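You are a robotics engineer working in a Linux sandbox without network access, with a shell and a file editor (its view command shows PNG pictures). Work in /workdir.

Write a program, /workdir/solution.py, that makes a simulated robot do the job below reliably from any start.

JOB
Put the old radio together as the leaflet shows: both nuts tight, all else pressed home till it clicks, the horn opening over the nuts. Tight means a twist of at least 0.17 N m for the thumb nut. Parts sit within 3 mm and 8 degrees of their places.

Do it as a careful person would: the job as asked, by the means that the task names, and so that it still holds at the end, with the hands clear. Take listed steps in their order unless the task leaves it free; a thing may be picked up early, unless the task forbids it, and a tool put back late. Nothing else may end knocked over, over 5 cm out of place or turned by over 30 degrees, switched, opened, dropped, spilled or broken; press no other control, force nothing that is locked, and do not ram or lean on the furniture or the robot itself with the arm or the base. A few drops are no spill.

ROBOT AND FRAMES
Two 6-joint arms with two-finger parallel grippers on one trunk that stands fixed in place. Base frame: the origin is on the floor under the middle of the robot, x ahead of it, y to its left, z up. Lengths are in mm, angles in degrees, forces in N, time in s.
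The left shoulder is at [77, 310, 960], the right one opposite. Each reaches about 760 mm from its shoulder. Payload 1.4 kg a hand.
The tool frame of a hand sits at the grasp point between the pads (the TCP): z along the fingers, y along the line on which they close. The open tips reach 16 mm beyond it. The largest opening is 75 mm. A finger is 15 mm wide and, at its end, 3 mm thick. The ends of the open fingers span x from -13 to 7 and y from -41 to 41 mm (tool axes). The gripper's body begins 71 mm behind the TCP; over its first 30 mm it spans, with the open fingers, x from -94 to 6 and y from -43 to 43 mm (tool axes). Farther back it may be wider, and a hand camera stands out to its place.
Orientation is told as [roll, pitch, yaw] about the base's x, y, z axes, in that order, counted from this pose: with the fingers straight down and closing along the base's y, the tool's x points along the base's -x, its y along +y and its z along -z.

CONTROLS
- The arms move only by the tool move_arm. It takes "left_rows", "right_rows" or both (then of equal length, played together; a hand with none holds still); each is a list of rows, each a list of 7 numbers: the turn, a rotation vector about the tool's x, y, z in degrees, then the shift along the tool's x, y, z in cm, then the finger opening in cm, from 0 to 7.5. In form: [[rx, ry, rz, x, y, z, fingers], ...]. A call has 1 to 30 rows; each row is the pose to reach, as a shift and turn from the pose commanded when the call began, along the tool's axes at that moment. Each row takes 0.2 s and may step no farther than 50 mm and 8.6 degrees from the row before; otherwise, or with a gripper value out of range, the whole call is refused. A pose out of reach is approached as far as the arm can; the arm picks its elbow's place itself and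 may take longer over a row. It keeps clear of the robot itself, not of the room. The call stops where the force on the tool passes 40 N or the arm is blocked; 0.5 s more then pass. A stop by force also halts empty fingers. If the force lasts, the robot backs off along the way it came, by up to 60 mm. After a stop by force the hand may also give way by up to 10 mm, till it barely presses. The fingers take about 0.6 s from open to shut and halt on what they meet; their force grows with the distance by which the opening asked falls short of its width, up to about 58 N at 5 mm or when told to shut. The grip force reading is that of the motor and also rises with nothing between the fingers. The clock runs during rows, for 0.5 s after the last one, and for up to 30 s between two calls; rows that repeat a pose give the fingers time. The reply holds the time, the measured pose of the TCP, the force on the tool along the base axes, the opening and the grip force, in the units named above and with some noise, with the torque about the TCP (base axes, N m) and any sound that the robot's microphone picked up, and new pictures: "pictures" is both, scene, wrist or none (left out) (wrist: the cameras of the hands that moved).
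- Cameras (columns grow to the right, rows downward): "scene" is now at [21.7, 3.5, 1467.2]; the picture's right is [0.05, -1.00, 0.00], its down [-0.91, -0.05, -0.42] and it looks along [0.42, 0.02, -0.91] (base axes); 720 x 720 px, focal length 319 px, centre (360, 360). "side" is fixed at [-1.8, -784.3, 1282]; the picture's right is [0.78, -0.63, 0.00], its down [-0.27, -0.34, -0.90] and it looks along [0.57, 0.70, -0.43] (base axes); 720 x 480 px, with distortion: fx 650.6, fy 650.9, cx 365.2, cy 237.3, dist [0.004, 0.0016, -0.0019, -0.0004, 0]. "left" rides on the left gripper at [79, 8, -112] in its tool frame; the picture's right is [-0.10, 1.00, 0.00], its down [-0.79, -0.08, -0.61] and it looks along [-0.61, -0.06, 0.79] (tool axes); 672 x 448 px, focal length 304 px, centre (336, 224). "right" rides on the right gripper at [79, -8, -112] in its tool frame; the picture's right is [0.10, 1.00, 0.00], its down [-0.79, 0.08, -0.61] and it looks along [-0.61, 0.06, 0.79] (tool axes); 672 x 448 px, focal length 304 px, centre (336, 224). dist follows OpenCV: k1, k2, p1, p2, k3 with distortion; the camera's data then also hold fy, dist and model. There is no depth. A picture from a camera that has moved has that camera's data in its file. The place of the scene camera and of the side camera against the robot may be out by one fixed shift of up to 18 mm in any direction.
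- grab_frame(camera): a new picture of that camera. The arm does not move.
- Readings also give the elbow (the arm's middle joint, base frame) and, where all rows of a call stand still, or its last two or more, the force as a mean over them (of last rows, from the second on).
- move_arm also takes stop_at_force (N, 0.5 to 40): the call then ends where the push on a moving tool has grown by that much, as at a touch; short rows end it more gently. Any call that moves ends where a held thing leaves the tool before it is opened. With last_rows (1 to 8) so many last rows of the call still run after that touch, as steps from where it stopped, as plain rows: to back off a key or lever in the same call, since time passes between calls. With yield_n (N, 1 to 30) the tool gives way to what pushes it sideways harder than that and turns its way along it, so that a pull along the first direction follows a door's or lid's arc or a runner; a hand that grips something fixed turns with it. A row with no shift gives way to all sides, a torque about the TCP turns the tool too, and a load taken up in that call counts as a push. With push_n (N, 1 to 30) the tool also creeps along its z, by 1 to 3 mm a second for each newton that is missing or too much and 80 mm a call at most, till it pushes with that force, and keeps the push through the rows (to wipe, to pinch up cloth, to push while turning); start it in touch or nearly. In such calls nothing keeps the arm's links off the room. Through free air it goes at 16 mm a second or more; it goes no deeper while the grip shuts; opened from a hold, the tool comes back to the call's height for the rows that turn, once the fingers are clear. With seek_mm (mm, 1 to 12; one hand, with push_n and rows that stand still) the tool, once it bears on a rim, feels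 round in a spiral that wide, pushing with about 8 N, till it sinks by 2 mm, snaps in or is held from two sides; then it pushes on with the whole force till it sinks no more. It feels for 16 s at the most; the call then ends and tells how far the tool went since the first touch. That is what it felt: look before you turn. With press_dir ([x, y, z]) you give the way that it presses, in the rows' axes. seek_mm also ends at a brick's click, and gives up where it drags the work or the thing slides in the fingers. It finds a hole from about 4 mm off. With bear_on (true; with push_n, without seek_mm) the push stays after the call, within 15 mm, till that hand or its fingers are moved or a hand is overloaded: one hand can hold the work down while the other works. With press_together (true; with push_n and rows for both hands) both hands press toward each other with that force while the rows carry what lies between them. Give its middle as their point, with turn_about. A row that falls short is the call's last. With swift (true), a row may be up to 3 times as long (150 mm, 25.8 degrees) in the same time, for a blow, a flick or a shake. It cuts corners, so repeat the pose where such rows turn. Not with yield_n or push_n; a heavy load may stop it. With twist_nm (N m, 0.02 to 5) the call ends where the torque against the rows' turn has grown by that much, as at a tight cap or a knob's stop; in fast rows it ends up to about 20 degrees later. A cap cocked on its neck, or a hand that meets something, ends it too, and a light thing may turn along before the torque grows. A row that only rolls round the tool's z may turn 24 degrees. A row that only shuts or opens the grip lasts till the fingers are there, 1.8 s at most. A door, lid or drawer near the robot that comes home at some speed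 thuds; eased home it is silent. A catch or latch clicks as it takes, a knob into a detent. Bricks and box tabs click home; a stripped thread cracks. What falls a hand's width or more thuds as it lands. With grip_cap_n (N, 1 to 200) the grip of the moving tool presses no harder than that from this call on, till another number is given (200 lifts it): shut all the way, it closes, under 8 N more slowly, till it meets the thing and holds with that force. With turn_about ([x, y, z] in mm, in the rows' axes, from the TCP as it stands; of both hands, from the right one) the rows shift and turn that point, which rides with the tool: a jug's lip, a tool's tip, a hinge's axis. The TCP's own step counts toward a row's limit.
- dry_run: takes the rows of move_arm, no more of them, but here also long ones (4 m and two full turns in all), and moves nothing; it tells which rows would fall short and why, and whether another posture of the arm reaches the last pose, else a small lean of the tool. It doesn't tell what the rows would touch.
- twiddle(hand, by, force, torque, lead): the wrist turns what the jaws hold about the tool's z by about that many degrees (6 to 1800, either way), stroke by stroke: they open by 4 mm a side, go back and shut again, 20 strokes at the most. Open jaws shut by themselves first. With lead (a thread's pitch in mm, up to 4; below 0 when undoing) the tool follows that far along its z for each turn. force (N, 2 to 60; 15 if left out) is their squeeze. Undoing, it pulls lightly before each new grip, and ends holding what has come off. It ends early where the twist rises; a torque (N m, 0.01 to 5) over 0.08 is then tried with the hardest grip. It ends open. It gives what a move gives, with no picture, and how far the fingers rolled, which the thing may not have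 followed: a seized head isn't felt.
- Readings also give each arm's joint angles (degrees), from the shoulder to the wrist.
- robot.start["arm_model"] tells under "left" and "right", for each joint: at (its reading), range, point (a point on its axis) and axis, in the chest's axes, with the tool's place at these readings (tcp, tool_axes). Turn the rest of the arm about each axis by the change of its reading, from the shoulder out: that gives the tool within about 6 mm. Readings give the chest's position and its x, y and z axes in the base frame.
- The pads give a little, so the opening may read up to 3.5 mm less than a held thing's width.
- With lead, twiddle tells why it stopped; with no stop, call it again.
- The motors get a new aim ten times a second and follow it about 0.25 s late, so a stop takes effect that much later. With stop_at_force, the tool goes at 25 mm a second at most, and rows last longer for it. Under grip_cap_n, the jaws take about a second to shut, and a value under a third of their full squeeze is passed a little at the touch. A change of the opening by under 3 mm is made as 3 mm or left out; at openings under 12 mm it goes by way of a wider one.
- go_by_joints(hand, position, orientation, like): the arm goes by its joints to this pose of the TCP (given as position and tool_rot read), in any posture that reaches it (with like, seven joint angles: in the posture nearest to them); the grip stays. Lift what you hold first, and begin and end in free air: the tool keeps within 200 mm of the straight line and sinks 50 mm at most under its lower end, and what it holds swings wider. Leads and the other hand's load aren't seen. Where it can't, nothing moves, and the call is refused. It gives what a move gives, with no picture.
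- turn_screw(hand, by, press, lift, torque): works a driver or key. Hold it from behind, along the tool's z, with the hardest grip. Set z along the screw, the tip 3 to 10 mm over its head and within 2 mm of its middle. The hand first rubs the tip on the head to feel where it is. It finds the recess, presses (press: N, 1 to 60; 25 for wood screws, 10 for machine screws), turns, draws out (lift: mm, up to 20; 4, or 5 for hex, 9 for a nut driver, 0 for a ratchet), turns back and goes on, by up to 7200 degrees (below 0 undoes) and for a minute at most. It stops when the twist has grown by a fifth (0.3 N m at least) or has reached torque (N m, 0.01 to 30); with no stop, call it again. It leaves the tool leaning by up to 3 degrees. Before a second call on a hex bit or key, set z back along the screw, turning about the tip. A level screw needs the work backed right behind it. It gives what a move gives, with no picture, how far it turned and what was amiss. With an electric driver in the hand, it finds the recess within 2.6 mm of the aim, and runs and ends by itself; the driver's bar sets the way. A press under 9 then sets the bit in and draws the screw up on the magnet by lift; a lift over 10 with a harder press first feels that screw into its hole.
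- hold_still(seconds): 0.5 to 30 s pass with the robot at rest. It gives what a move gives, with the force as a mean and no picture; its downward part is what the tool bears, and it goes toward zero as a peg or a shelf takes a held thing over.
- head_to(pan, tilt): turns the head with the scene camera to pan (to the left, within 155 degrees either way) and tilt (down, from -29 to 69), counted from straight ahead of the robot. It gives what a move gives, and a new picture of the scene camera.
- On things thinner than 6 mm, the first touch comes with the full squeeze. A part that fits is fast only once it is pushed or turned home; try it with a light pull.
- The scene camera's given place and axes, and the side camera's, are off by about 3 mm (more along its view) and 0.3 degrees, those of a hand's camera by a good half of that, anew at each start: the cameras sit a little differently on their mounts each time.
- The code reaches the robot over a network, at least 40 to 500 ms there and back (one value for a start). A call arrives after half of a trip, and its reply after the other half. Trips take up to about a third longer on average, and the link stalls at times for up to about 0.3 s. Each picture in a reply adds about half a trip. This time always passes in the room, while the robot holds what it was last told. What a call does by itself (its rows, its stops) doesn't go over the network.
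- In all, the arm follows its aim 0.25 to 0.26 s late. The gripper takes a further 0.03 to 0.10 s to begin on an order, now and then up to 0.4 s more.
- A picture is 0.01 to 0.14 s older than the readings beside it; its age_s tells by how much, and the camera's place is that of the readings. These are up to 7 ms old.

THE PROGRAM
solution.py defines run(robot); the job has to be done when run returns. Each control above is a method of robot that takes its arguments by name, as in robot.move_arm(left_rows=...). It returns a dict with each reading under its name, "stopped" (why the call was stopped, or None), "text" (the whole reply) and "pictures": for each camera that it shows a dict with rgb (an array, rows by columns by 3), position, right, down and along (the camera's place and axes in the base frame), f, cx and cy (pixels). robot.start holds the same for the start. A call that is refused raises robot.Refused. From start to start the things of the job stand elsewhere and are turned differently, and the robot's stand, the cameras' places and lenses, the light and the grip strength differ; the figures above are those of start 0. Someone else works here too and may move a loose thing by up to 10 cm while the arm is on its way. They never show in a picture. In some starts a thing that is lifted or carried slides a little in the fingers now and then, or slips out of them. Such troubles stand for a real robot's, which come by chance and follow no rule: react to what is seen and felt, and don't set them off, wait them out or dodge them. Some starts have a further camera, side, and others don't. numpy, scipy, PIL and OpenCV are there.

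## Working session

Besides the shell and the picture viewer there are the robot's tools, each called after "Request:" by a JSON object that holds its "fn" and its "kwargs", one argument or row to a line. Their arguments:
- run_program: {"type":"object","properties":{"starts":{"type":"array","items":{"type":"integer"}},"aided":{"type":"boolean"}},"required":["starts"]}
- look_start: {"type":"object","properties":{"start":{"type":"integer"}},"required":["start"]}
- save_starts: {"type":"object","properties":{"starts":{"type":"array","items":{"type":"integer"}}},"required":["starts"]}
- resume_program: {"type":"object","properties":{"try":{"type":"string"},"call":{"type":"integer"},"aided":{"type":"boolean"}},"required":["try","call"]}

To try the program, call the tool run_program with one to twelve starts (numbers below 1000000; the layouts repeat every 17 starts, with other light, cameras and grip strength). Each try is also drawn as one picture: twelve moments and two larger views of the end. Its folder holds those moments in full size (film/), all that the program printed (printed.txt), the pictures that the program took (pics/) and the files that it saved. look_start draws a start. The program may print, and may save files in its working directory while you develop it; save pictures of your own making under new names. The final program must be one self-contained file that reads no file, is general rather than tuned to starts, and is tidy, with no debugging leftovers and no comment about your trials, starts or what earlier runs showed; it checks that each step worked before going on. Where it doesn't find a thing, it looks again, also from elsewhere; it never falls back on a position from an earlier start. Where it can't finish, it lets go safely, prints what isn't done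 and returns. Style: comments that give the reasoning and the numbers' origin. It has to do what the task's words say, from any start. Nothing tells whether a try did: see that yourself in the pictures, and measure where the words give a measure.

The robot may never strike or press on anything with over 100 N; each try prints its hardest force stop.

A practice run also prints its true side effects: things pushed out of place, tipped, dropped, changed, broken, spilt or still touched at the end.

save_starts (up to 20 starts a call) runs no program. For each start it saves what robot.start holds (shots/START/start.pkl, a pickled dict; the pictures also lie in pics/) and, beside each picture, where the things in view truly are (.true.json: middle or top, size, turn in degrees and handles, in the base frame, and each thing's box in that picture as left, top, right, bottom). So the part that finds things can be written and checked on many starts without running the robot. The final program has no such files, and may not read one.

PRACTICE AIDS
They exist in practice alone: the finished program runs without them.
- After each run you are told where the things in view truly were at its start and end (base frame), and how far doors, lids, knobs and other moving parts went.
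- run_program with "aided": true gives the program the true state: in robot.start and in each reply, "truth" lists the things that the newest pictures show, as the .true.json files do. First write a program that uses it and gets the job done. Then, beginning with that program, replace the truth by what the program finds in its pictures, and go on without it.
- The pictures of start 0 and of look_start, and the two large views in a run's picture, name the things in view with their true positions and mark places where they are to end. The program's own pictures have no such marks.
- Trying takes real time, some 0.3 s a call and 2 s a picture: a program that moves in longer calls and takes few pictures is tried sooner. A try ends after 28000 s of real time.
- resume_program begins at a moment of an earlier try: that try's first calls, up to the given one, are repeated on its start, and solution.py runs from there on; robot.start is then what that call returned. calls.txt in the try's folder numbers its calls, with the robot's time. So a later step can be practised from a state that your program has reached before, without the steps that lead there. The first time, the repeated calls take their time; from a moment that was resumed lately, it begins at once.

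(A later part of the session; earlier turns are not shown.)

```bash
cd /workdir; f(){ grep -v ' look [0-9]' | cut -c1-200 ; }; awk '/STEP 9/{p=1} /STEP 10/{p=0} p' runs/018_start11/log.txt | f | awk '/loose #/{n++; if(n>6) next} !/loose #/{n=0} {print}'; echo 15; awk '/STEP 10/{p=1} /SETBACK/{if(p){print; exit}} p' runs/018_start15/log.txt | f
```

```text
 115.3 STEP 9 green coil
 127.3 survey #16 cabinet [588.8  63.5 811.8] [ 0.   0.  -0.3] []
 133.9    loose #17 0.76 0.86 300.14 [455.7 230.8 755.6] z [-0.49, -0.87, -0.03]
 134.2    loose #18 0.89 0.63 337.94 [474.5 351.9 746.9] z [-0.0, -0.01, 1.0]
 134.6    loose #19 0.72 0.91 258.21 [521.6 218.2 757.2] z [-0.95, 0.32, -0.01]
 134.8    loose #20 0.32 0.90 280.27 [462.8 183.5 756.7] z [0.19, 0.98, -0.03]
 135.0    loose #21 0.19 0.71 114.25 [470.8 181.6 760.5] z [-0.18, 0.95, 0.25]
 135.1    loose #22 0.83 0.92 295.37 [522.8 222.1 758.6] z [-0.97, 0.22, 0.06]
 135.9 PLAN green coil L grip 300 at [-11.4 -19.   52. ] z [0.87, 0.09, -0.49] cost 9.2 take 5.1 put 4.1 final
 140.9    loose #23 0.29 0.88 193.55 [529.  209.8 758.9] z [-0.94, 0.34, 0.01]
 140.9   take green coil [-10.7  -2.4   3.5] [1.4 0.9 0.8]
 143.2   at grip green coil [-2.7  2.1 -0.6] [-0.2 -0.5  0.1]
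 144.7   at grip green coil [-2.   0.4  0.8] [-0.3 -0.5  0.3]
 146.0   gripped left gap 14.5 green coil 14
 149.8    held #24 0.31 82.88 [529.1 207.4 798.4] z [-0.94, 0.35, 0.01]
 149.9    held #25 0.37 106.56 [531.3 205.9 786.9] z [-0.9, 0.29, 0.33]
 159.9    held #26 0.28 100.20 [547.4 206.  821.5] z [0.05, -0.02, 1.0]
 160.0    held #27 0.27 85.63 [544.1 185.2 824.3] z [0.14, 0.41, 0.9]
 160.1    socket #28 0.89 [588.7  64.3 811.1] z [0.02, 0.0, 1.0]
 160.1   line up left gap 13.8 [-1.5 -0.3  7.1] [-1.7  1.1  0.2] [-0.9  0.1 -0.4] [-0.9 -0.1 -0.1]
 165.9    held #29 0.28 107.86 [547.  204.4 814. ] z [-0.02, 0.01, 1.0]
 166.0    held #30 0.26 104.51 [549.3 207.6 807.5] z [0.02, 0.09, 1.0]
 166.1    socket #31 0.90 [588.1  61.6 811.8] z [0.01, 0.0, 1.0]
 166.1   line up left gap 13.8 [-2.3 -0.7 -1. ] [ 1.8 -0.6  0.4] [1.6 0.3 0.2] [-0.7 -0.2 -0.5]
 166.1   lined up: tilt 61 eye [-53.   73.5 186.1] gap 13.8
 166.1 STATE lined9 call 47
 170.5     dip [0. 0.] -> [ 0.7  0.2 -8.3] turn [-0.3  0.5 -0.2] F [-1.1, -0.8, 1.4] T [0.01, 0.03, 0.0] lag [-0.  -0.7  1.9 -1.9  0.2 -0.6] 
 172.9     light [0. 0.] -> [ -0.1   4.1 -18.3] turn [ 2.   0.4 -0.2] F [-3.1, -0.5, 0.0] T [-0.05, 0.01, -0.01] lag [-0.  -0.1  0.5 -0.4  0.6 -0.2] 
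 174.9    socket #32 0.83 [587.8  62.1 811.4] z [0.02, 0.0, 1.0]
 174.9   seen [  0.2   3.5 -18.1]
 177.3     push (6,) -> [ -2.6   7.5 -15.5] turn [ 4.3  1.  -0.5] F [3.3, 0.6, 0.3] T [0.05, -0.05, -0.01] lag [ 0.  -0.1  0.6 -0.4  0.9  0. ] 
 178.9     push (11,) -> [ -2.9   9.1 -17.6] turn [ 4.7  1.  -0.6] F [0.5, 0.3, 5.1] T [-0.1, -0.14, -0.02] lag [-0.1  0.   1.  -1.   4.9 -0.5] 
 180.3     push (16,) -> [ -3.4  10.  -19.4] turn [ 5.4  1.3 -0.7] F [-3.7, -2.9, 10.4] T [-0.15, -0.25, 0.0] lag [ 0.   0.3  1.4 -1.6  8.5 -0.6] 
 182.3     push (21,) -> [ -3.9   9.9 -20.6] turn [ 5.7  1.6 -0.6] F [-1.2, -1.8, 14.5] T [-0.31, -0.34, -0.03] lag [ 0.1  0.7  1.3 -1.6 12.7 -0.4] 
 184.3     push (26,) -> [ -4.1  10.9 -22.1] turn [ 6.1  1.7 -0.5] F [-0.9, -2.2, 19.8] T [-0.31, -0.46, -0.01] lag [ 0.1  1.1  1.2 -1.7 16.7 -0.5] 
 185.9     push (31,) -> [ -5.5  11.4 -23.8] turn [ 6.6  2.3 -0.7] F [0.0, -1.4, 24.0] T [-0.44, -0.47, 0.08] lag [ 0.1  1.2  1.9 -2.8 20.6 -0.7] 
 187.8   call 57 STOPPED stopped in row 4 (left hand): the arm was blocked; the commanded pose is now the measured one
 191.5     push (0,) -> [ -2.7   6.7 -14.3] turn [ 3.8  0.7 -0.5] F [0.6, -0.1, 0.1] T [-0.01, 0.06, 0.03] lag [ 0.  -0.3 -0.1  0.4 -3.9  0.1] 
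 191.5   SETBACK it did not click
 199.6    held #33 0.25 106.70 [532.7 197.2 816.2] z [-0.94, 0.34, -0.01]
 199.8    held #34 0.22 111.04 [535.9 198.4 810.6] z [-0.95, 0.26, 0.17]
 201.5   call 63 STOPPED stopped in row 3 (left hand): the force on the tool passed its limit at 50 N (the readings are from after the stop); the commanded pose is now the measured one
 201.5   laid left gap 13.3 [ -11.5 -101.8   98.8] [-7.   0.9 -0.5] [0. 0. 0. 0. 0. 0.]
 211.5 survey #35 cabinet [588.8  63.5 811.8] [ 0.   0.  -0.3] []
 217.1    loose #36 0.78 0.81 339.81 [456.7 223.9 754.3] z [-0.57, -0.82, -0.02]
 217.3    loose #37 0.92 0.88 182.55 [399.8 154.9 759.8] z [0.8, -0.59, 0.1]
 217.6    loose #38 0.31 0.84 120.97 [523.6 151.7 756.5] z [-0.5, 0.87, -0.02]
 217.9    loose #39 0.31 0.97 137.76 [499.9 248.8 756.3] z [-0.03, -1.0, -0.02]
 218.0    loose #40 0.41 0.92 161.75 [490.3 242.9 760.2] z [-0.08, -0.96, 0.25]
 218.1    loose #41 0.38 0.96 149.46 [495.5 251.3 744.4] z [-0.06, -0.98, 0.18]
 219.1 PLAN blue coil L grip 188 at [12.2 -0.  51.1] z [-0.98, 0.0, -0.17] cost 15.1 take 2.1 put 2.0 spare
 223.4    loose #42 0.90 0.88 344.86 [459.5 226.4 753.7] z [-0.57, -0.82, -0.02]
 223.4   take blue coil [-3.5 -0.9  1.3] [-0.1 -0.   0. ]
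 224.9   at grip blue coil [-1.5 -0.4  0. ] [ 0.3 -0.1  0.2]
 226.0   gripped left gap 49.7 blue coil 51
 229.3    held #43 0.86 326.61 [462.9 226.  788.3] z [-0.58, -0.82, -0.02]
 238.1    held #44 0.86 329.21 [519.4 534.8 794.2] z [-0.77, 0.64, -0.03]
 240.6   laid left gap 49.7 [-3.8  1.4 -0.2] [ 0.   0.2 -0.1] [-0.   0.2  0.3 -0.4  0.1  0.1]
 246.4    loose #45 0.90 0.74 442.28 [474.8 352.1 746.6] z [-0.01, -0.02, 1.0]
 246.7    loose #46 0.94 0.90 312.04 [399.8 156.2 759. ] z [0.8, -0.59, 0.1]
 246.9    loose #47 0.33 0.94 127.71 [500.  248.5 755.8] z [-0.05, -1.0, -0.02]
 247.1    loose #48 0.30 0.95 128.37 [499.7 248.2 756.2] z [-0.04, -1.0, -0.02]
 247.3    loose #49 0.39 0.83 147.50 [483.2 244.6 760.4] z [0.02, -0.97, 0.25]
 247.4    loose #50 0.33 0.98 138.89 [498.8 247.3 750.4] z [-0.04, -1.0, 0.07]
 248.3 PLAN gold valve L grip 9 at [-4.  0. 49.] z [1.0, -0.0, 0.0] cost 15.6 take 1.9 put 2.3 spare
 252.9    loose #51 0.91 0.88 282.04 [400.9 154.9 757.3] z [0.8, -0.59, 0.1]
 252.9   take gold valve [-1.5 -0.5  1.7] [-0.  -0.1  0.2]
 254.4   at grip gold valve [-3.1  0.7 -0.1] [-0.2 -0.6  0.1]
 256.0   at grip gold valve [ 1.3 -1.   1.7] [ 0.1 -0.   0.1]
 257.9   gripped left gap 31.5 gold valve 33.00
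 261.4    held #52 0.83 169.27 [400.5 154.6 790.5] z [0.81, -0.58, 0.11]
 270.3    held #53 0.87 242.31 [553.1 441.2 794.8] z [-0.52, 0.85, 0.1]
 273.1   laid left gap 31.5 [ 0.6 -7.5  1.7] [-0.4 -0.1  0. ] [ 0.1  0.3 -0.1 -0.2  0.2  0.2]
 278.2    loose #54 0.82 0.33 19.74 [474.3 350.8 746.2] z [-0.01, -0.02, 1.0]
 278.4    loose #55 0.31 0.98 146.61 [500.1 247.2 755.6] z [-0.04, -1.0, -0.02]
 278.6    loose #56 0.28 0.97 145.13 [498.6 247.4 756.2] z [-0.02, -1.0, -0.02]
 278.7    loose #57 0.33 0.95 153.08 [490.3 242.8 759.9] z [-0.04, -0.97, 0.25]
 278.8    loose #58 0.34 0.93 150.97 [489.8 248.  761. ] z [0.09, -1.0, 0.0]
 279.5 PLAN red valve L grip 23 at [ 3.1 -0.  51.6] z [-0.77, 0.0, -0.64] cost 11.4 take 2.0 put 1.9 spare
 284.5    loose #59 0.86 0.91 237.10 [427.5 320.7 758.4] z [-0.96, 0.26, 0.09]
 284.5   take red valve [0.7 1.8 2.2] [ 0.5 -0.2  0.8]
 286.0   at grip red valve [ 1.6 -2.2  0.3] [ 0.   0.  -0.3]
 287.0   at grip red valve [ 0.2  1.  -0.7] [0.1 0.1 0.3]
 287.9   gripped left gap 31.7 red valve 33.00
 290.6    held #60 0.67 100.00 [427.7 320.9 795.1] z [-0.97, 0.25, 0.07]
 290.7    held #61 0.47 114.82 [432.3 318.4 777.7] z [-0.94, 0.26, 0.24]
 296.8    held #62 0.88 157.73 [570.  519.6 781.2] z [0.01, 0.0, 1.0]
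 298.9   laid left gap 31.7 [-0.3  6.8 -4.7] [0.6 0.  0.2] [ 0.   0.5 -0.5  0.  -0.4  0.4]
 303.8    loose #63 0.96 0.16 127.36 [473.9 352.6 746.1] z [-0.01, -0.01, 1.0]
 304.0    loose #64 0.26 0.95 130.60 [498.  248.  755.7] z [-0.0, -1.0, -0.02]
 304.1    loose #65 0.25 0.96 124.26 [499.1 247.9 756.5] z [-0.02, -1.0, -0.02]
 304.3    loose #66 0.32 0.93 135.35 [489.9 244.3 759.5] z [-0.05, -0.97, 0.26]
 304.4    loose #67 0.31 0.95 51.37 [491.3 246.5 743.5] z [0.04, -0.99, 0.13]
 305.0 PLAN silver valve L grip 59 at [ 9. -0. 75.] z [-1.0, 0.0, -0.0] cost 21.5 take 6.0 put 3.9 spare
 311.3    loose #68 0.68 0.78 102.08 [617.8 360.5 757.7] z [0.29, -0.95, 0.1]
 311.3   take silver valve [-3.8 -3.7  3. ] [ 0.1  0.1 -1.1]
 312.8   at grip silver valve [-0.3 -1.6  0.9] [0.5 0.  0.1]
 313.9   gripped left gap 20.7 silver valve 21.60
 317.0    held #69 0.26 13.38 [618.5 358.1 790.9] z [0.29, -0.95, 0.11]
 317.0    held #70 0.61 40.91 [617.2 369.9 792.7] z [0.27, -0.96, 0.04]
 317.0   slid [  2.1  -3.1 -10.6] [-2.2 -3.4  0.5]
 325.3    held #71 0.53 53.62 [462.5  21.1 792.7] z [-0.94, -0.34, 0.04]
 325.3    held #72 0.48 52.02 [471.   24.3 780.3] z [-0.93, -0.33, 0.17]
 328.2   laid left gap 20.5 [ 2.2  0.4 -1.5] [-0.  -0.1 -0.4] [ 0.1  0.   0.8 -0.5 -0.3 -0.4]
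 333.5    loose #73 0.93 0.31 122.51 [472.9 351.4 746.1] z [-0.01, -0.01, 1.0]
 333.7    loose #74 0.40 0.98 151.94 [497.  248.5 755.6] z [0.01, -1.0, -0.02]
 333.9    loose #75 0.40 0.98 150.59 [498.4 248.3 756.4] z [-0.02, -1.0, -0.02]
 334.0    loose #76 0.38 0.96 167.56 [489.2 243.6 760. ] z [-0.03, -0.97, 0.25]
 334.2    loose #77 0.26 0.97 163.42 [494.5 250.4 745.8] z [-0.05, -1.0, 0.05]
 347.3 survey #78 cabinet [588.8  63.5 811.8] [ 0.   0.  -0.3] []
 347.3   SETBACK no hand can take it as it lies
 355.1 survey #79 cabinet [588.8  63.5 811.8] [ 0.   0.  -0.3] []
 360.1    loose #80 0.35 0.76 112.88 [518.4 147.9 756.5] z [-0.38, 0.92, -0.02]
 360.3    loose #81 0.29 0.81 118.32 [524.3 239.6 756.3] z [-0.5, -0.87, -0.02]
 360.4    loose #82 0.43 0.96 177.40 [489.6 242.7 759.9] z [-0.05, -0.97, 0.25]
 360.5    loose #83 0.40 0.98 158.54 [488.9 241.8 752.4] z [-0.05, -0.94, 0.33]
 361.2 PLAN green coil R grip 123 at [-6.2  6.7 59. ] z [0.64, -0.49, -0.59] cost 11.9 take 9.5 put 2.5 final
 369.3    loose #84 0.39 0.89 298.30 [492.8 245.2 761.7] z [-0.0, -0.97, 0.25]
 369.3   take green coil [-4.5  2.8  4. ] [-1.6  2.  -1.5]
 371.7   at grip green coil [ 2.3 -7.7  1.8] [ 0.3 -0.6 -0.2]
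 373.5   at grip green coil [-1.8 -1.9 -0.1] [ 1.1 -0.2 -0.3]
 374.9   gripped right gap 50.1 green coil 51
 378.4    held #85 0.50 176.19 [495.  245.3 791. ] z [-0.0, -0.97, 0.25]
 378.5    held #86 0.85 228.53 [492.4 245.3 790.6] z [0.02, -0.97, 0.24]
 378.5   slid [-2.6 -1.3 -1.4] [  0.2   1.1 -14.2]
 385.0    held #87 0.85 262.83 [547.9 200.1 826.2] z [-0.0, 0.03, 1.0]
 385.6    socket #88 0.90 [589.7  65.3 814.5] z [-0.0, 0.0, 1.0]
 385.6   line up right gap 50.1 [-5.6  1.   9. ] [ -0.1   1.5 -14.8] [ 2.  -1.5  2.4] [-0.1  0.1 -0.3]
 390.3    held #89 0.82 258.11 [548.3 205.8 817.4] z [0.0, 0.0, 1.0]
 390.9    socket #90 0.89 [590.1  66.1 813.8] z [-0.0, -0.0, 1.0]
 390.9   line up right gap 50.1 [-0.6  0.7  0.7] [0.4 0.3 0.3] [ 2.7 -1.6  1.9] [-0.2 -0.  -0.1]
 390.9   lined up: tilt 55 eye [  12.6 -144.5  103.3] gap 50.1
 390.9 STATE lined9 call 141
 394.2     dip [0. 0.] -> [-0.6  0.8 -8.5] turn [0.2 0.  0.2] F [-3.8, -3.0, 0.3] T [0.02, 0.07, -0.02] lag [-0.1  0.1  0.3 -0.1 -0.  -0.2] 
 395.6     light [0. 0.] -> [ -2.4   1.2 -11.7] turn [0.  0.2 0.3] F [-3.1, -4.0, 2.3] T [0.08, -0.07, 0.02] lag [-0.1  0.5 -0.1  2.9 -0.4  0.5] 
 396.8    socket #91 0.89 [588.1  66.2 813. ] z [-0.0, 0.0, 1.0]
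 396.8   seen [ -0.4   1.2 -10.3]
 398.9     push (6,) -> [-0.7  0.1 -1.8] turn [-0.   0.   0.1] F [3.5, 3.0, 6.3] T [0.05, 0.0, 0.03] lag [-0.   0.5  0.1  6.1 -0.4  1. ] 
 400.3     push (11,) -> [-2.6 -2.3 -5.2] turn [-0.8  0.6  0.2] F [-0.4, -1.7, 8.9] T [0.24, -0.12, 0.01] lag [-0.   0.8  0.9  9.8 -0.5  2. ] 
 401.9     push (16,) -> [-2.8 -3.9 -8. ] turn [-1.1  0.5  0.2] F [4.0, 4.1, 12.5] T [0.16, -0.12, -0.02] lag [-0.   1.3  0.6 15.1 -0.6  2.9] 
 403.4     push (21,) -> [ -4.9  -6.2 -12. ] turn [-1.9  0.9  0.4] F [7.0, 9.4, 14.2] T [0.28, -0.18, -0.02] lag [-0.   1.6  1.1 19.  -0.8  4.1] 
 404.8   call 149 STOPPED stopped in row 5 (right hand): the arm was blocked; the commanded pose is now the measured one
 407.6     push (0,) -> [0.8 0.8 0.2] turn [-0.2 -0.3  0.4] F [3.1, 3.0, 2.1] T [-0.02, -0.01, 0.07] lag [-0.  -0.3  0.6 -0.4 -0.   0.5] 
 407.6   SETBACK it did not click
 407.6 RESULT 9 False
15
 216.6 STEP 10 blue coil
 224.7 survey #49 cabinet [536.7  57.1 811.8] [ 0.   0.  -0.2] []
 229.2    loose #50 0.79 0.80 336.80 [590.8 268.6 753.1] z [0.57, 0.82, -0.03]
 230.1 PLAN blue coil L grip 257 at [-11.4  16.9  59.6] z [0.87, -0.32, 0.38] cost 23.7 take 5.3 put 5.6 spare
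 236.1    loose #51 0.03 0.00 -183.77 [593.  268.6 754.6] z [0.57, 0.82, -0.03]
 236.1   SETBACK it is not where it was
```

```bash
cd /workdir && wc -l src/* && cat src/a_geometry.py src/b_models.py
```

```text
   280 src/a_geometry.py
   196 src/b_models.py
   271 src/c_vision.py
   288 src/d_arm.py
   383 src/e_bench.py
   291 src/f_plan.py
   596 src/g_work.py
   134 src/z_debug.py
  2439 total
import copy
import itertools
from collections import namedtuple

import cv2
import numpy as np
from numpy.lib.stride_tricks import sliding_window_view
from scipy import ndimage
from scipy.optimize import least_squares
from scipy.spatial import ConvexHull
from scipy.spatial.distance import cdist
from scipy.spatial.transform import Rotation

# ---------------------------------------------------------------------------------------------
# Poses. All are 4 x 4 matrices (or stacks of them), in mm and degrees.
# ---------------------------------------------------------------------------------------------

X, Y, Z = np.eye(3)


def unit(v):
    return v / (np.linalg.norm(v, axis=-1, keepdims=True) + 1e-12)


def pose(rot=None, at=(0, 0, 0)):
    rot, at = np.eye(3) if rot is None else np.asarray(rot), np.asarray(at, float)
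    T = np.zeros(np.broadcast_shapes(rot.shape[:-2], at.shape[:-1]) + (4, 4))
    T[..., :3, :3], T[..., :3, 3], T[..., 3, 3] = rot, at, 1
    return T


def shift(v):
    return pose(at=v)


def turn(axis, degrees=1.0, about=(0, 0, 0)):
    """A turn by the rotation vector axis * degrees that leaves the point `about` in place."""
    vector = np.radians(np.asarray(degrees, float)[..., None] * axis)
    rot = Rotation.from_rotvec(vector.reshape(-1, 3)).as_matrix().reshape(vector.shape + (3,))
    return pose(rot, about - rot @ np.asarray(about, float))


def turn_of(T):
    rot = T[..., :3, :3]
    vector = Rotation.from_matrix(rot.reshape(-1, 3, 3)).as_rotvec(degrees=True)
    return vector.reshape(rot.shape[:-1])


def rigid(T):
    """The pose rid of rounding errors, which would grow where it is used on itself."""
    return pose(Rotation.from_matrix(T[:3, :3]).as_matrix(), T[:3, 3])


def inv(T):
    back = np.swapaxes(T[..., :3, :3], -1, -2)
    return pose(back, -(back @ T[..., :3, 3:])[..., 0])


def carry(T, points):
    """Points (n x 3, or one point) given in the frame T, in T's parent frame."""
    points = np.asarray(points, float)
    if points.ndim == 1:
        return T[..., :3, :3] @ points + T[..., :3, 3]
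    return points @ np.swapaxes(T[..., :3, :3], -1, -2) + T[..., None, :3, 3]


def swing(a, b, about=(0, 0, 0)):
    """The shortest turn that takes direction a to direction b."""
    axis = np.cross(a, b)
    return turn(unit(axis), np.degrees(np.arctan2(np.linalg.norm(axis), a @ b)), about)


def angle(a, b):
    return np.degrees(np.arccos(np.clip((unit(a) * unit(b)).sum(-1), -1, 1)))


def line(A, B, step=8.0, turn_step=4.0):
    """Poses on the straight way from A (left out) to B."""
    way, vector = B[:3, 3] - A[:3, 3], turn_of(B @ inv(A))
    n = int(np.ceil(max(np.linalg.norm(way) / step, np.linalg.norm(vector) / turn_step, 1e-6)))
    share = np.arange(1, n + 1) / n
    return pose(turn(vector, share)[:, :3, :3] @ A[:3, :3], A[:3, 3] + share[:, None] * way)


def grid(*axes):
    return np.array(list(itertools.product(*axes)), float)


def spaced(low, high, step):
    return np.linspace(low, high, int(np.ceil((high - low) / step)) + 1)


# ---------------------------------------------------------------------------------------------
# Shapes. One description of a thing serves to find it in pictures and to keep clear of it.
# ---------------------------------------------------------------------------------------------

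WOOD, BRASS, BLACK, CHROME, RED, GREEN, BLUE, BROWN, CREAM, WHITE, PANEL, PINE = range(12)


class Shape:
    """A union of lathed solids, blocks and pipes.

    skin:    surface points with their colours.
    hoops:   circles on curved faces (centre, axis, radius, radial and axial part of the
             normal), from which the outline for any viewpoint follows.
    creases: points on edges (point, tangent, the normals on either side, and whether it shows
             from everywhere; a gentle bend shows only as part of the outline).
    """

    def __init__(self, fine=1.0):
        self.fine = fine
        self.skin, self.hoops, self.creases, self.solids = [], [], [], []

    def _circle(self, T, r, z, step):
        a = np.linspace(0, 2 * np.pi, max(8, int(2 * np.pi * r / step)), endpoint=False)
        out = np.c_[np.cos(a), np.sin(a), 0 * a] @ T[:3, :3].T
        return T[:3, 3] + z * T[:3, 2] + r * out, out

    def _paint(self, points, colour):
        self.skin.append(np.c_[points, np.full(len(points), colour)])

    def _crease(self, T, r, z, one=(0, 1), other=(0, 1), sharp=True):
        points, out = self._circle(T, r, z, 2 * self.fine)
        normals = [n[0] * out + n[1] * T[:3, 2] for n in (one, other)]
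        self.creases.append(np.column_stack([points, np.cross(T[:3, 2], out), *normals,
                                             np.full(len(points), sharp)]))

    def ring(self, centre, inner, outer, colour):
        """A ring painted on a level face."""
        for skin in self.skin:
            r = np.linalg.norm(skin[:, :3] - centre, axis=1)
            skin[(inner <= r) & (r <= outer), 3] = colour
        for r in (inner, outer):
            if r:
                self._crease(shift(centre), r, 0)
        return self

    def lathe(self, profile, T=pose()):
        """profile: (radius, height, colour of the face that begins there), anticlockwise."""
        corners = np.array([p[:2] for p in profile], float)
        sides = np.roll(corners, -1, 0) - corners
        normals = unit(np.c_[sides[:, 1], -sides[:, 0]])
        for i, (corner, side, normal) in enumerate(zip(corners, sides, normals)):
            if corner[0] == 0 and side[0] == 0:
                continue
            n = int(np.ceil(np.linalg.norm(side) / self.fine))
            for k, (r, z) in enumerate(corner + (np.arange(n)[:, None] + 0.5) / n * side):
                self._paint(self._circle(T, r, z, self.fine)[0], profile[i][2])
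                if normal[0] > 0.05 and k % 2 == 0:
                    self.hoops.append([np.r_[T[:3, 3] + z * T[:3, 2], T[:3, 2], r, normal]])
            before, colour = normals[i - 1], profile[i][2]
            bend = before[0] * normal[1] - before[1] * normal[0]
            # In chrome the mirror image jumps even at a gentle bend.
            sharp = bend > 0.8 or colour != profile[i - 1][2] or colour == CHROME
            if corner[0] > 0 and (sharp or bend > 0):
                self._crease(T, *corner, before, normal, sharp)

        def distance(points):
            p = carry(inv(T), points)
            p = np.c_[np.hypot(p[:, 0], p[:, 1]), p[:, 2]]
            near, inside = np.full(len(p), np.inf), np.zeros(len(p), bool)
            for corner, side in zip(corners, sides):
                if corner[0] == 0 and side[0] == 0:
                    continue
                d = p - corner
                along = np.clip(d @ side / (side @ side), 0, 1)
                near = np.minimum(near, np.hypot(*(d - along[:, None] * side).T))
                if side[1]:
                    share = d[:, 1] / side[1]
                    level = (d[:, 1] >= 0) != (d[:, 1] >= side[1])
                    inside ^= level & (d[:, 0] < share * side[0])
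            return np.where(inside, -near, near)

        self.solids.append(distance)
        return self

    def block(self, low, high, colour, rounded=0.0, edged=True):
        low, high = np.array(low, float), np.array(high, float)
        for k, side in itertools.product(range(3), (low, high)):
            self._paint(grid(*[[side[i]] if i == k else spaced(low[i], high[i], self.fine)
                               for i in range(3)]), colour)
        low, high = low + rounded, high - rounded
        for k, a, b in itertools.product(range(3), (-1, 1), (-1, 1)):
            tangent, one, other = np.roll(np.eye(3), -k, 0) * [[1], [a], [b]]
            half = (high - low) / 2
            points = (low + high) / 2 + (one + other) * half
            points = points + spaced(-half[k], half[k], 2 * self.fine)[:, None] * tangent
            store, rest = ((self.hoops, np.r_[tangent, rounded, 1, 0]) if rounded
                           else (self.creases, np.r_[tangent, one, other, 1]))
            if edged:
                store.append(np.c_[points, np.tile(rest, (len(points), 1))])

        def distance(points):
            d = np.maximum(low - points, points - high)
            return np.linalg.norm(np.maximum(d, 0), axis=1) + np.minimum(d.max(1), 0) - rounded

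        self.solids.append(distance)
        return self

    def pipe(self, knots, colour):
        """knots: (x, y, z, radius) along its middle line."""
        knots, balls = np.array(knots, float), []
        for a, b in zip(knots, knots[1:]):
            length, axis = np.linalg.norm(b[:3] - a[:3]), unit(b[:3] - a[:3])
            for k, along in enumerate(spaced(0, length, self.fine)):
                ball = a + (b - a) * along / length
                self._paint(self._circle(shift(ball[:3]) @ swing(Z, axis), ball[3], 0,
                                         self.fine)[0], colour)
                if k % 2 == 0:
                    balls.append(ball)
                    self.hoops.append([np.r_[ball[:3], axis, ball[3], 1, (a[3] - b[3]) / length]])

        def distance(points):
            near = np.full(len(points), np.inf)
            for ball in balls:
                near = np.minimum(near, np.linalg.norm(points - ball[:3], axis=1) - ball[3])
            return near

        self.solids.append(distance)
        return self

    def done(self):
        skin = np.vstack(self.skin)
        skin = skin[self.distance(skin[:, :3]) > -0.3]
        self.points, self.colours = skin[:, :3], skin[:, 3].astype(int)
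        self.normals = unit(np.stack([self.distance(self.points + d) - self.distance(self.points - d)
                                      for d in 0.2 * np.eye(3)], 1))
        self.hoops = np.vstack(self.hoops or [np.zeros((0, 9))])
        self.creases = np.vstack(self.creases or [np.zeros((0, 13))])
        self.low, self.high = self.points.min(0), self.points.max(0)
        self.middle = (self.low + self.high) / 2
        self.radius = np.linalg.norm(self.points - self.middle, axis=1).max()
        cells = np.floor(self.points / (6 * self.fine))
        self.sparse = self.points[np.unique(cells, axis=0, return_index=True)[1]]
        self.table = None
        return self

    def distance(self, points):
        return np.min([solid(points) for solid in self.solids], 0)

    def quick_distance(self, points):
        """The same from a table that reaches 24 mm round the shape; farther out a lower bound."""
        step, origin = 1.5 * self.fine, self.low - 24
        if self.table is None:
            axes = [np.arange(a, b + 24 + step, step) for a, b in zip(origin, self.high)]
            cells = np.stack(np.meshgrid(*axes, indexing="ij"), -1)
            self.table = self.distance(cells.reshape(-1, 3)).reshape(cells.shape[:3])
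        index = (points - origin) / step
        inside = np.clip(index, 0, np.array(self.table.shape) - 1)
        near = ndimage.map_coordinates(self.table, inside.T, order=1)
        beyond = np.linalg.norm(index - inside, axis=1) * step
        return np.where(beyond > 0, np.hypot(near, beyond), near)

    def sunk(self, other, T):
        """The share of another shape, at the pose T in this one's frame, that lies within it."""
        return np.mean(self.quick_distance(carry(T, other.sparse)) < 0)

    def edges(self, eye):
        """The edge points seen from `eye`, each with the normal of its plane through the eye."""
        centre, axis, (r, radial, axial) = self.hoops[:, :3], self.hoops[:, 3:6], self.hoops[:, 6:].T
        up = ((eye - centre) * axis).sum(1)
        level = eye - centre - up[:, None] * axis
        cos = (r - axial * up / radial) / (np.linalg.norm(level, axis=1) + 1e-9)
        some, sin = np.abs(cos) < 1, np.sqrt(np.clip(1 - cos ** 2, 0, 1))
        points, normals = [], []
        for side in (-1, 1):
            out = cos[:, None] * unit(level) + side * sin[:, None] * np.cross(axis, unit(level))
            points.append((centre + r[:, None] * out)[some])
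            normals.append((radial[:, None] * out + axial[:, None] * axis)[some])
        point, tangent, one, other = np.split(self.creases[:, :12], 4, 1)
        ray = unit(eye - point)
        faces = ((ray * one).sum(1) > 0.03).astype(int) + ((ray * other).sum(1) > 0.03)
        shown = (faces == 1) | (faces == 2) & (self.creases[:, 12] > 0)
        points.append(point[shown])
        normals.append(np.cross(tangent, ray)[shown])
        points, normals = np.vstack(points), np.vstack(normals)
        depths = np.r_[0, 1.5 + np.linspace(0, 1, 12 * round(self.fine) ** 2) ** 2 * 1.6 * self.radius]
        rays = points[:, None] + depths[:, None] * unit(eye - points)[:, None]
        seen = self.quick_distance(rays.reshape(-1, 3)).reshape(len(points), -1).min(1) > -0.45
        return points[seen], normals[seen]


# ---------------------------------------------------------------------------------------------
# The radio. Its sizes were measured in hand-camera pictures.
# The cabinet's frame lies in the middle of its panel: x toward the valves, y toward the coils.
# A part's frame lies at the end that goes in first, with z along the way that it comes out.
# ---------------------------------------------------------------------------------------------

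PANEL_HEIGHT = 64
VALVE_SOCKETS = [(42, 135), (42, 75), (42, 15), (42, -45)]
HORN_SOCKET = (40, -122)
COIL_SOCKETS = [(-42, 140), (-42, 92)]
DIALS = [(-42, 35), (-42, -30)]
STUDS = [(-42, -88.4), (-42, -146.4)]


def cabinet_shape():
    shape = Shape(2).block((-80, -170, -12), (80, 170, 0), PANEL)
    shape.block((-89, -179, -PANEL_HEIGHT), (89, 179, -12), BROWN, edged=False)
    for at, colour in zip(VALVE_SOCKETS, (RED, WHITE, BRASS, WHITE)):
        shape.ring((*at, 0), 13.6, 21.2, colour)
    shape.ring((*HORN_SOCKET, 0), 21, 26.2, BRASS)
    for ((x, y), colour), pin in itertools.product(zip(COIL_SOCKETS, (GREEN, BLUE)), (-9, 9)):
        shape.ring((x + pin, y, 0), 2.7, 7.6, colour)
    for at, radius, colour in zip(DIALS, (22.1, 14.2), (BROWN, CREAM)):
        shape.ring((*at, 0), 0, radius, colour)
    for at in DIALS:
        shape.lathe([(0, 0, BRASS), (3, 0, BRASS), (3, 12, BRASS), (0, 13, BRASS)], shift((*at, 0)))
    for at in STUDS:
        shape.lathe([(r, z, BRASS) for r, z in [(0, 0), (7, 0), (7, 2.8), (5.8, 4), (3, 4), (3, 14.3),
                                                (0, 15)]], shift((*at, 0)))
    return shape.done()


def holder_shape():
    """Its top is hardly lighter than the table, so its shaded sides and its holes must tell."""
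    shape = Shape(2).block((-35, -60, 0), (35, 60, 20), PINE)
    for skin in shape.skin:
        skin[skin[:, 2] < 19, 3] = BROWN
    for x, y in grid((-9, 9), (-29, 29)):
        shape.ring((x, y, 20), 0, 3, BROWN)
    return shape.done()


def link_shape():
    shape = Shape().block((-38, -8.9, 0), (38, 8.9, 2), BRASS)
    shape.block((-7.9, -6.9, 2), (7.9, 6.9, 17.6), BLACK, rounded=1.5)
    return shape.ring((-29, 0, 2), 0, 4, BLACK).ring((29, 0, 2), 0, 4, BLACK).done()


def nut_shape():
    return Shape().lathe([(0, 0, BRASS), (6, 0, BRASS), (6, 5, BRASS), (12.4, 5, BRASS),
                          (12.4, 17, BRASS), (3, 17, BLACK), (0, 17, BLACK)]).done()


def knob_shape(skirt, colour):
    return Shape().lathe([(0, 0, colour), (skirt, 0, colour), (skirt, 2.7, colour),
                          (12.4, 3.5, colour), (12.4, 20.3, colour), (11, 23, colour),
                          (7, 23, BRASS), (0, 23, BRASS)]).done()


def valve_shape(colour):
    bulb = [(12.3, 22.4), (16.5, 40), (16.5, 57.6), (10.8, 69.3), (10.8, 81.5), (7, 86.2), (0, 87)]
    return Shape().lathe([(0, 0, BLACK), (12.8, 0, BLACK), (12.8, 22.3, colour)]
                         + [(r, z, colour) for r, z in bulb]).done()


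def coil_shape(colour):
    shape = Shape().block((-8, -16, 11.5), (8, 16, 27.4), BLACK, rounded=1.5)
    shape.lathe([(14, -7, colour), (25.5, -7, colour), (25.5, 7, colour), (14, 7, colour)],
                shift((0, 0, 51)) @ turn(Y, 90))
    for y in (-9, 9):
        shape.lathe([(0, 0, BRASS), (1.4, 0.6, BRASS), (2, 2, BRASS), (2, 12.5, BRASS),
                     (0, 12.5, BRASS)], shift((0, y, 0)))
    return shape.done()


def horn_shape():
    """The bell opens along x."""
    shape = Shape(2).lathe([(0, 0, BRASS), (19.8, 0, BRASS), (19.8, 27.5, BRASS), (0, 27.5, BRASS)])
    shape.pipe([(x, 0, z, r) for x, z, r in [
        (0, 27, 6.6), (0, 52, 7.1), (-1.4, 59, 7.3), (-5.4, 65, 7.4), (-34.3, 94.2, 8.4),
        (-38.6, 100.6, 8.7), (-40, 108, 9), (-40, 138.5, 10.3), (-37.7, 145.6, 10.6),
        (-31.4, 149.5, 10.9), (-27, 150, 11.2)]], BLACK)
    flare = [(0, -30), (9, -30), (11.2, -27), (13.4, -6), (19.3, 9), (26.8, 22), (38.6, 32.6)]
    rim = [(53, 42), (56, 42), (56, 45.3)]
    return shape.lathe([(r, z, BLACK) for r, z in flare] + [(r, z, BRASS) for r, z in rim]
                       + [(53, 45.3, BLACK), (0, 45.3, BLACK)], shift((0, 0, 150)) @ turn(Y, 90)).done()


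def pinches(width, middle, closing, in_tool=(0, 0, 4), cost=0.0):
    """The grips that close along `closing` on the part's point `middle`, from every side.

    That point comes to lie at `in_tool`. Each row: the tool's pose in the part, width, cost.
    """
    frame = shift(middle) @ swing(Y, unit(np.array(closing) + [1e-6, 0, 0]))
    tools = frame @ turn(Y, np.arange(0, 360, 10)) @ shift(-np.array(in_tool))
    return [(T, width, cost) for T in tools]


def around(axis, start, degrees):
    return [carry(turn(axis, d), start) for d in degrees]


class Kind:
    """A sort of part: its shape, how it may lie on the table and how it may be gripped.

    fold:  how many turns about its z leave it looking the same (24 stands for round).
    downs: for each way that it may lie, roughly which of its directions points down. The first
           so many are `usual` and it may be laid down so; the others come only from a fall.
    """

    def __init__(self, name, shape, colour, fold, downs, grips=(), usual=1):
        self.name, self.shape, self.colour, self.round = name, shape, colour, fold == 24
        self.spins, self.usual = turn(Z, np.arange(fold) * 360 / fold), usual
        faces = ConvexHull(shape.points).equations
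        self.rests = []
        for down in downs:
            # It settles on the face of its hull that lies that way from its middle.
            depth = -(faces[:, :3] @ shape.middle + faces[:, 3])
            face = np.argmax(faces[:, :3] @ np.array(down, float) / depth)
            tilt = swing(unit(faces[face, :3] + [1e-6, 0, 0]), -Z)
            self.rests.append(shift(depth[face] * Z) @ tilt @ shift(-shape.middle))
        if grips:
            self.grips, self.widths, self.costs = map(np.array, zip(*grips))

    def lying(self, at, step, rests=None):
        """Its poses on the table at `at`, turned in steps of so many degrees."""
        poses = []
        for rest in self.rests if rests is None else rests:
            span = 360 / len(self.spins) if abs(rest[2, 2]) > 0.99 else 360
            poses += list(shift(at) @ turn(Z, np.arange(0, span, step)) @ rest)
        return np.array(poses)


# Low parts are taken with the very tips, so that these stay 3 mm clear of what lies below.
TIPS = (2, 0, 9)


def valve_kind(name, colour):
    # Its ends are too short to forgive a miss of some mm.
    grips = (pinches(33, (0, 0, 49), Y) + pinches(21.6, (0, 0, 77), Y, TIPS, 3.0)
             + pinches(25.6, (0, 0, 11), Y, TIPS, 2.0))
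    return Kind(name, valve_shape(colour), colour, 24, [(1, 0, -0.5), -Z], grips, 2)


def knob_kind(name, skirt, colour):
    return Kind(name, knob_shape(skirt, colour), colour, 24, [-Z, Z, X],
                pinches(24.8, (0, 0, 14), Y, TIPS))


def coil_kind(name, colour):
    grips = pinches(16, (0, 0, 21), X, TIPS, 0.5) + pinches(14, (0, 0, 70), X, cost=0.5)
    grips += pinches(32, (0, 0, 19), Y, (2, 0, 12), 0.5) + pinches(32, (0, 0, 14), Y, (2, 0, 12), 1.0)
    for slant in (-40, -20, 0, 20, 40):
        grips += pinches(51, (0, 0, 51), carry(turn(X, slant), Y), (2, 0, 12), abs(slant) / 60)
    # With one finger in the ring the hand may stand any way round, which helps in a corner.
    for out in around(X, Z, range(-110, 111, 10)):
        grips += pinches(14, 51 * Z + 18.5 * out, out, (2, 0, 12), 2.5)
    return Kind(name, coil_shape(colour), colour, 2, [X, Y], grips)


def horn_kind():
    grips = []
    for closing in around(Z, Y, range(0, 360, 15)):
        grips += pinches(14, (0, 0, 44), closing, (-2, 0, 2))
        grips += pinches(15.8, (-17, 0, 77), carry(turn(Y, -45), closing), (-2, 0, 2), 0.5)
        grips += pinches(19.3, (-40, 0, 122), closing, (-4, 0, -2), 1.0)
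        grips += pinches(22.5, (-31, 0, 148), carry(turn(Y, 70), closing), (-2, 0, 2), 1.0)
        grips += pinches(26, (-19, 0, 150), carry(turn(Y, 90), closing), (-2, 0, 2), 2.5)
    downs = [(1, 0, 0.4), (-0.03, 0, -1), (1, 0, -0.5), Y, -Y]
    return Kind("horn", horn_shape(), BLACK, 1, downs, grips, 3)


CABINET = cabinet_shape()
HOLDER = Kind("coil holder", holder_shape(), BROWN, 2, [-Z])
LINK = Kind("link", link_shape(), BRASS, 2, [-Z, Y, (0.3, 0, 1)],
            pinches(13.8, (0, 0, 12.5), Y, TIPS) + pinches(15.8, (0, 0, 12.5), X, TIPS))
NUT = Kind("thumb nut", nut_shape(), BRASS, 24, [-Z, Z, (1, 0, 0.1)],
           pinches(24.8, (0, 0, 12), Y, (1, 0, 9)))
BROWN_KNOB, CREAM_KNOB = knob_kind("brown knob", 24, BROWN), knob_kind("cream knob", 16, CREAM)
RED_VALVE, GOLD_VALVE = valve_kind("red valve", RED), valve_kind("gold valve", BRASS)
SILVER_VALVE = valve_kind("silver valve", CHROME)
GREEN_COIL, BLUE_COIL = coil_kind("green coil", GREEN), coil_kind("blue coil", BLUE)
HORN = horn_kind()
PARTS = [LINK, NUT, NUT, BROWN_KNOB, CREAM_KNOB, RED_VALVE, SILVER_VALVE, GOLD_VALVE, SILVER_VALVE,
         GREEN_COIL, BLUE_COIL, HORN]


# Where each of these goes, in the leaflet's order: its socket, how far above the panel its lower
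# end sits when home and when it first meets rim or pin, and its turn about the upright.
SEATS = ([(np.mean(STUDS, 0), 4, 15, 90)] + [(at, 6, 16, 0) for at in STUDS]
         + [(at, 0, 13, 0) for at in DIALS] + [(at, -11.5, 0, 0) for at in VALVE_SOCKETS]
         + [(at, -11.5, 0, 90) for at in COIL_SOCKETS] + [(HORN_SOCKET, -20, 0, 180)])
DEPTHS = [meets - home for _, home, meets, _ in SEATS]
SEATS = [shift((*at, home)) @ turn(Z, degrees) for at, home, _, degrees in SEATS]
```

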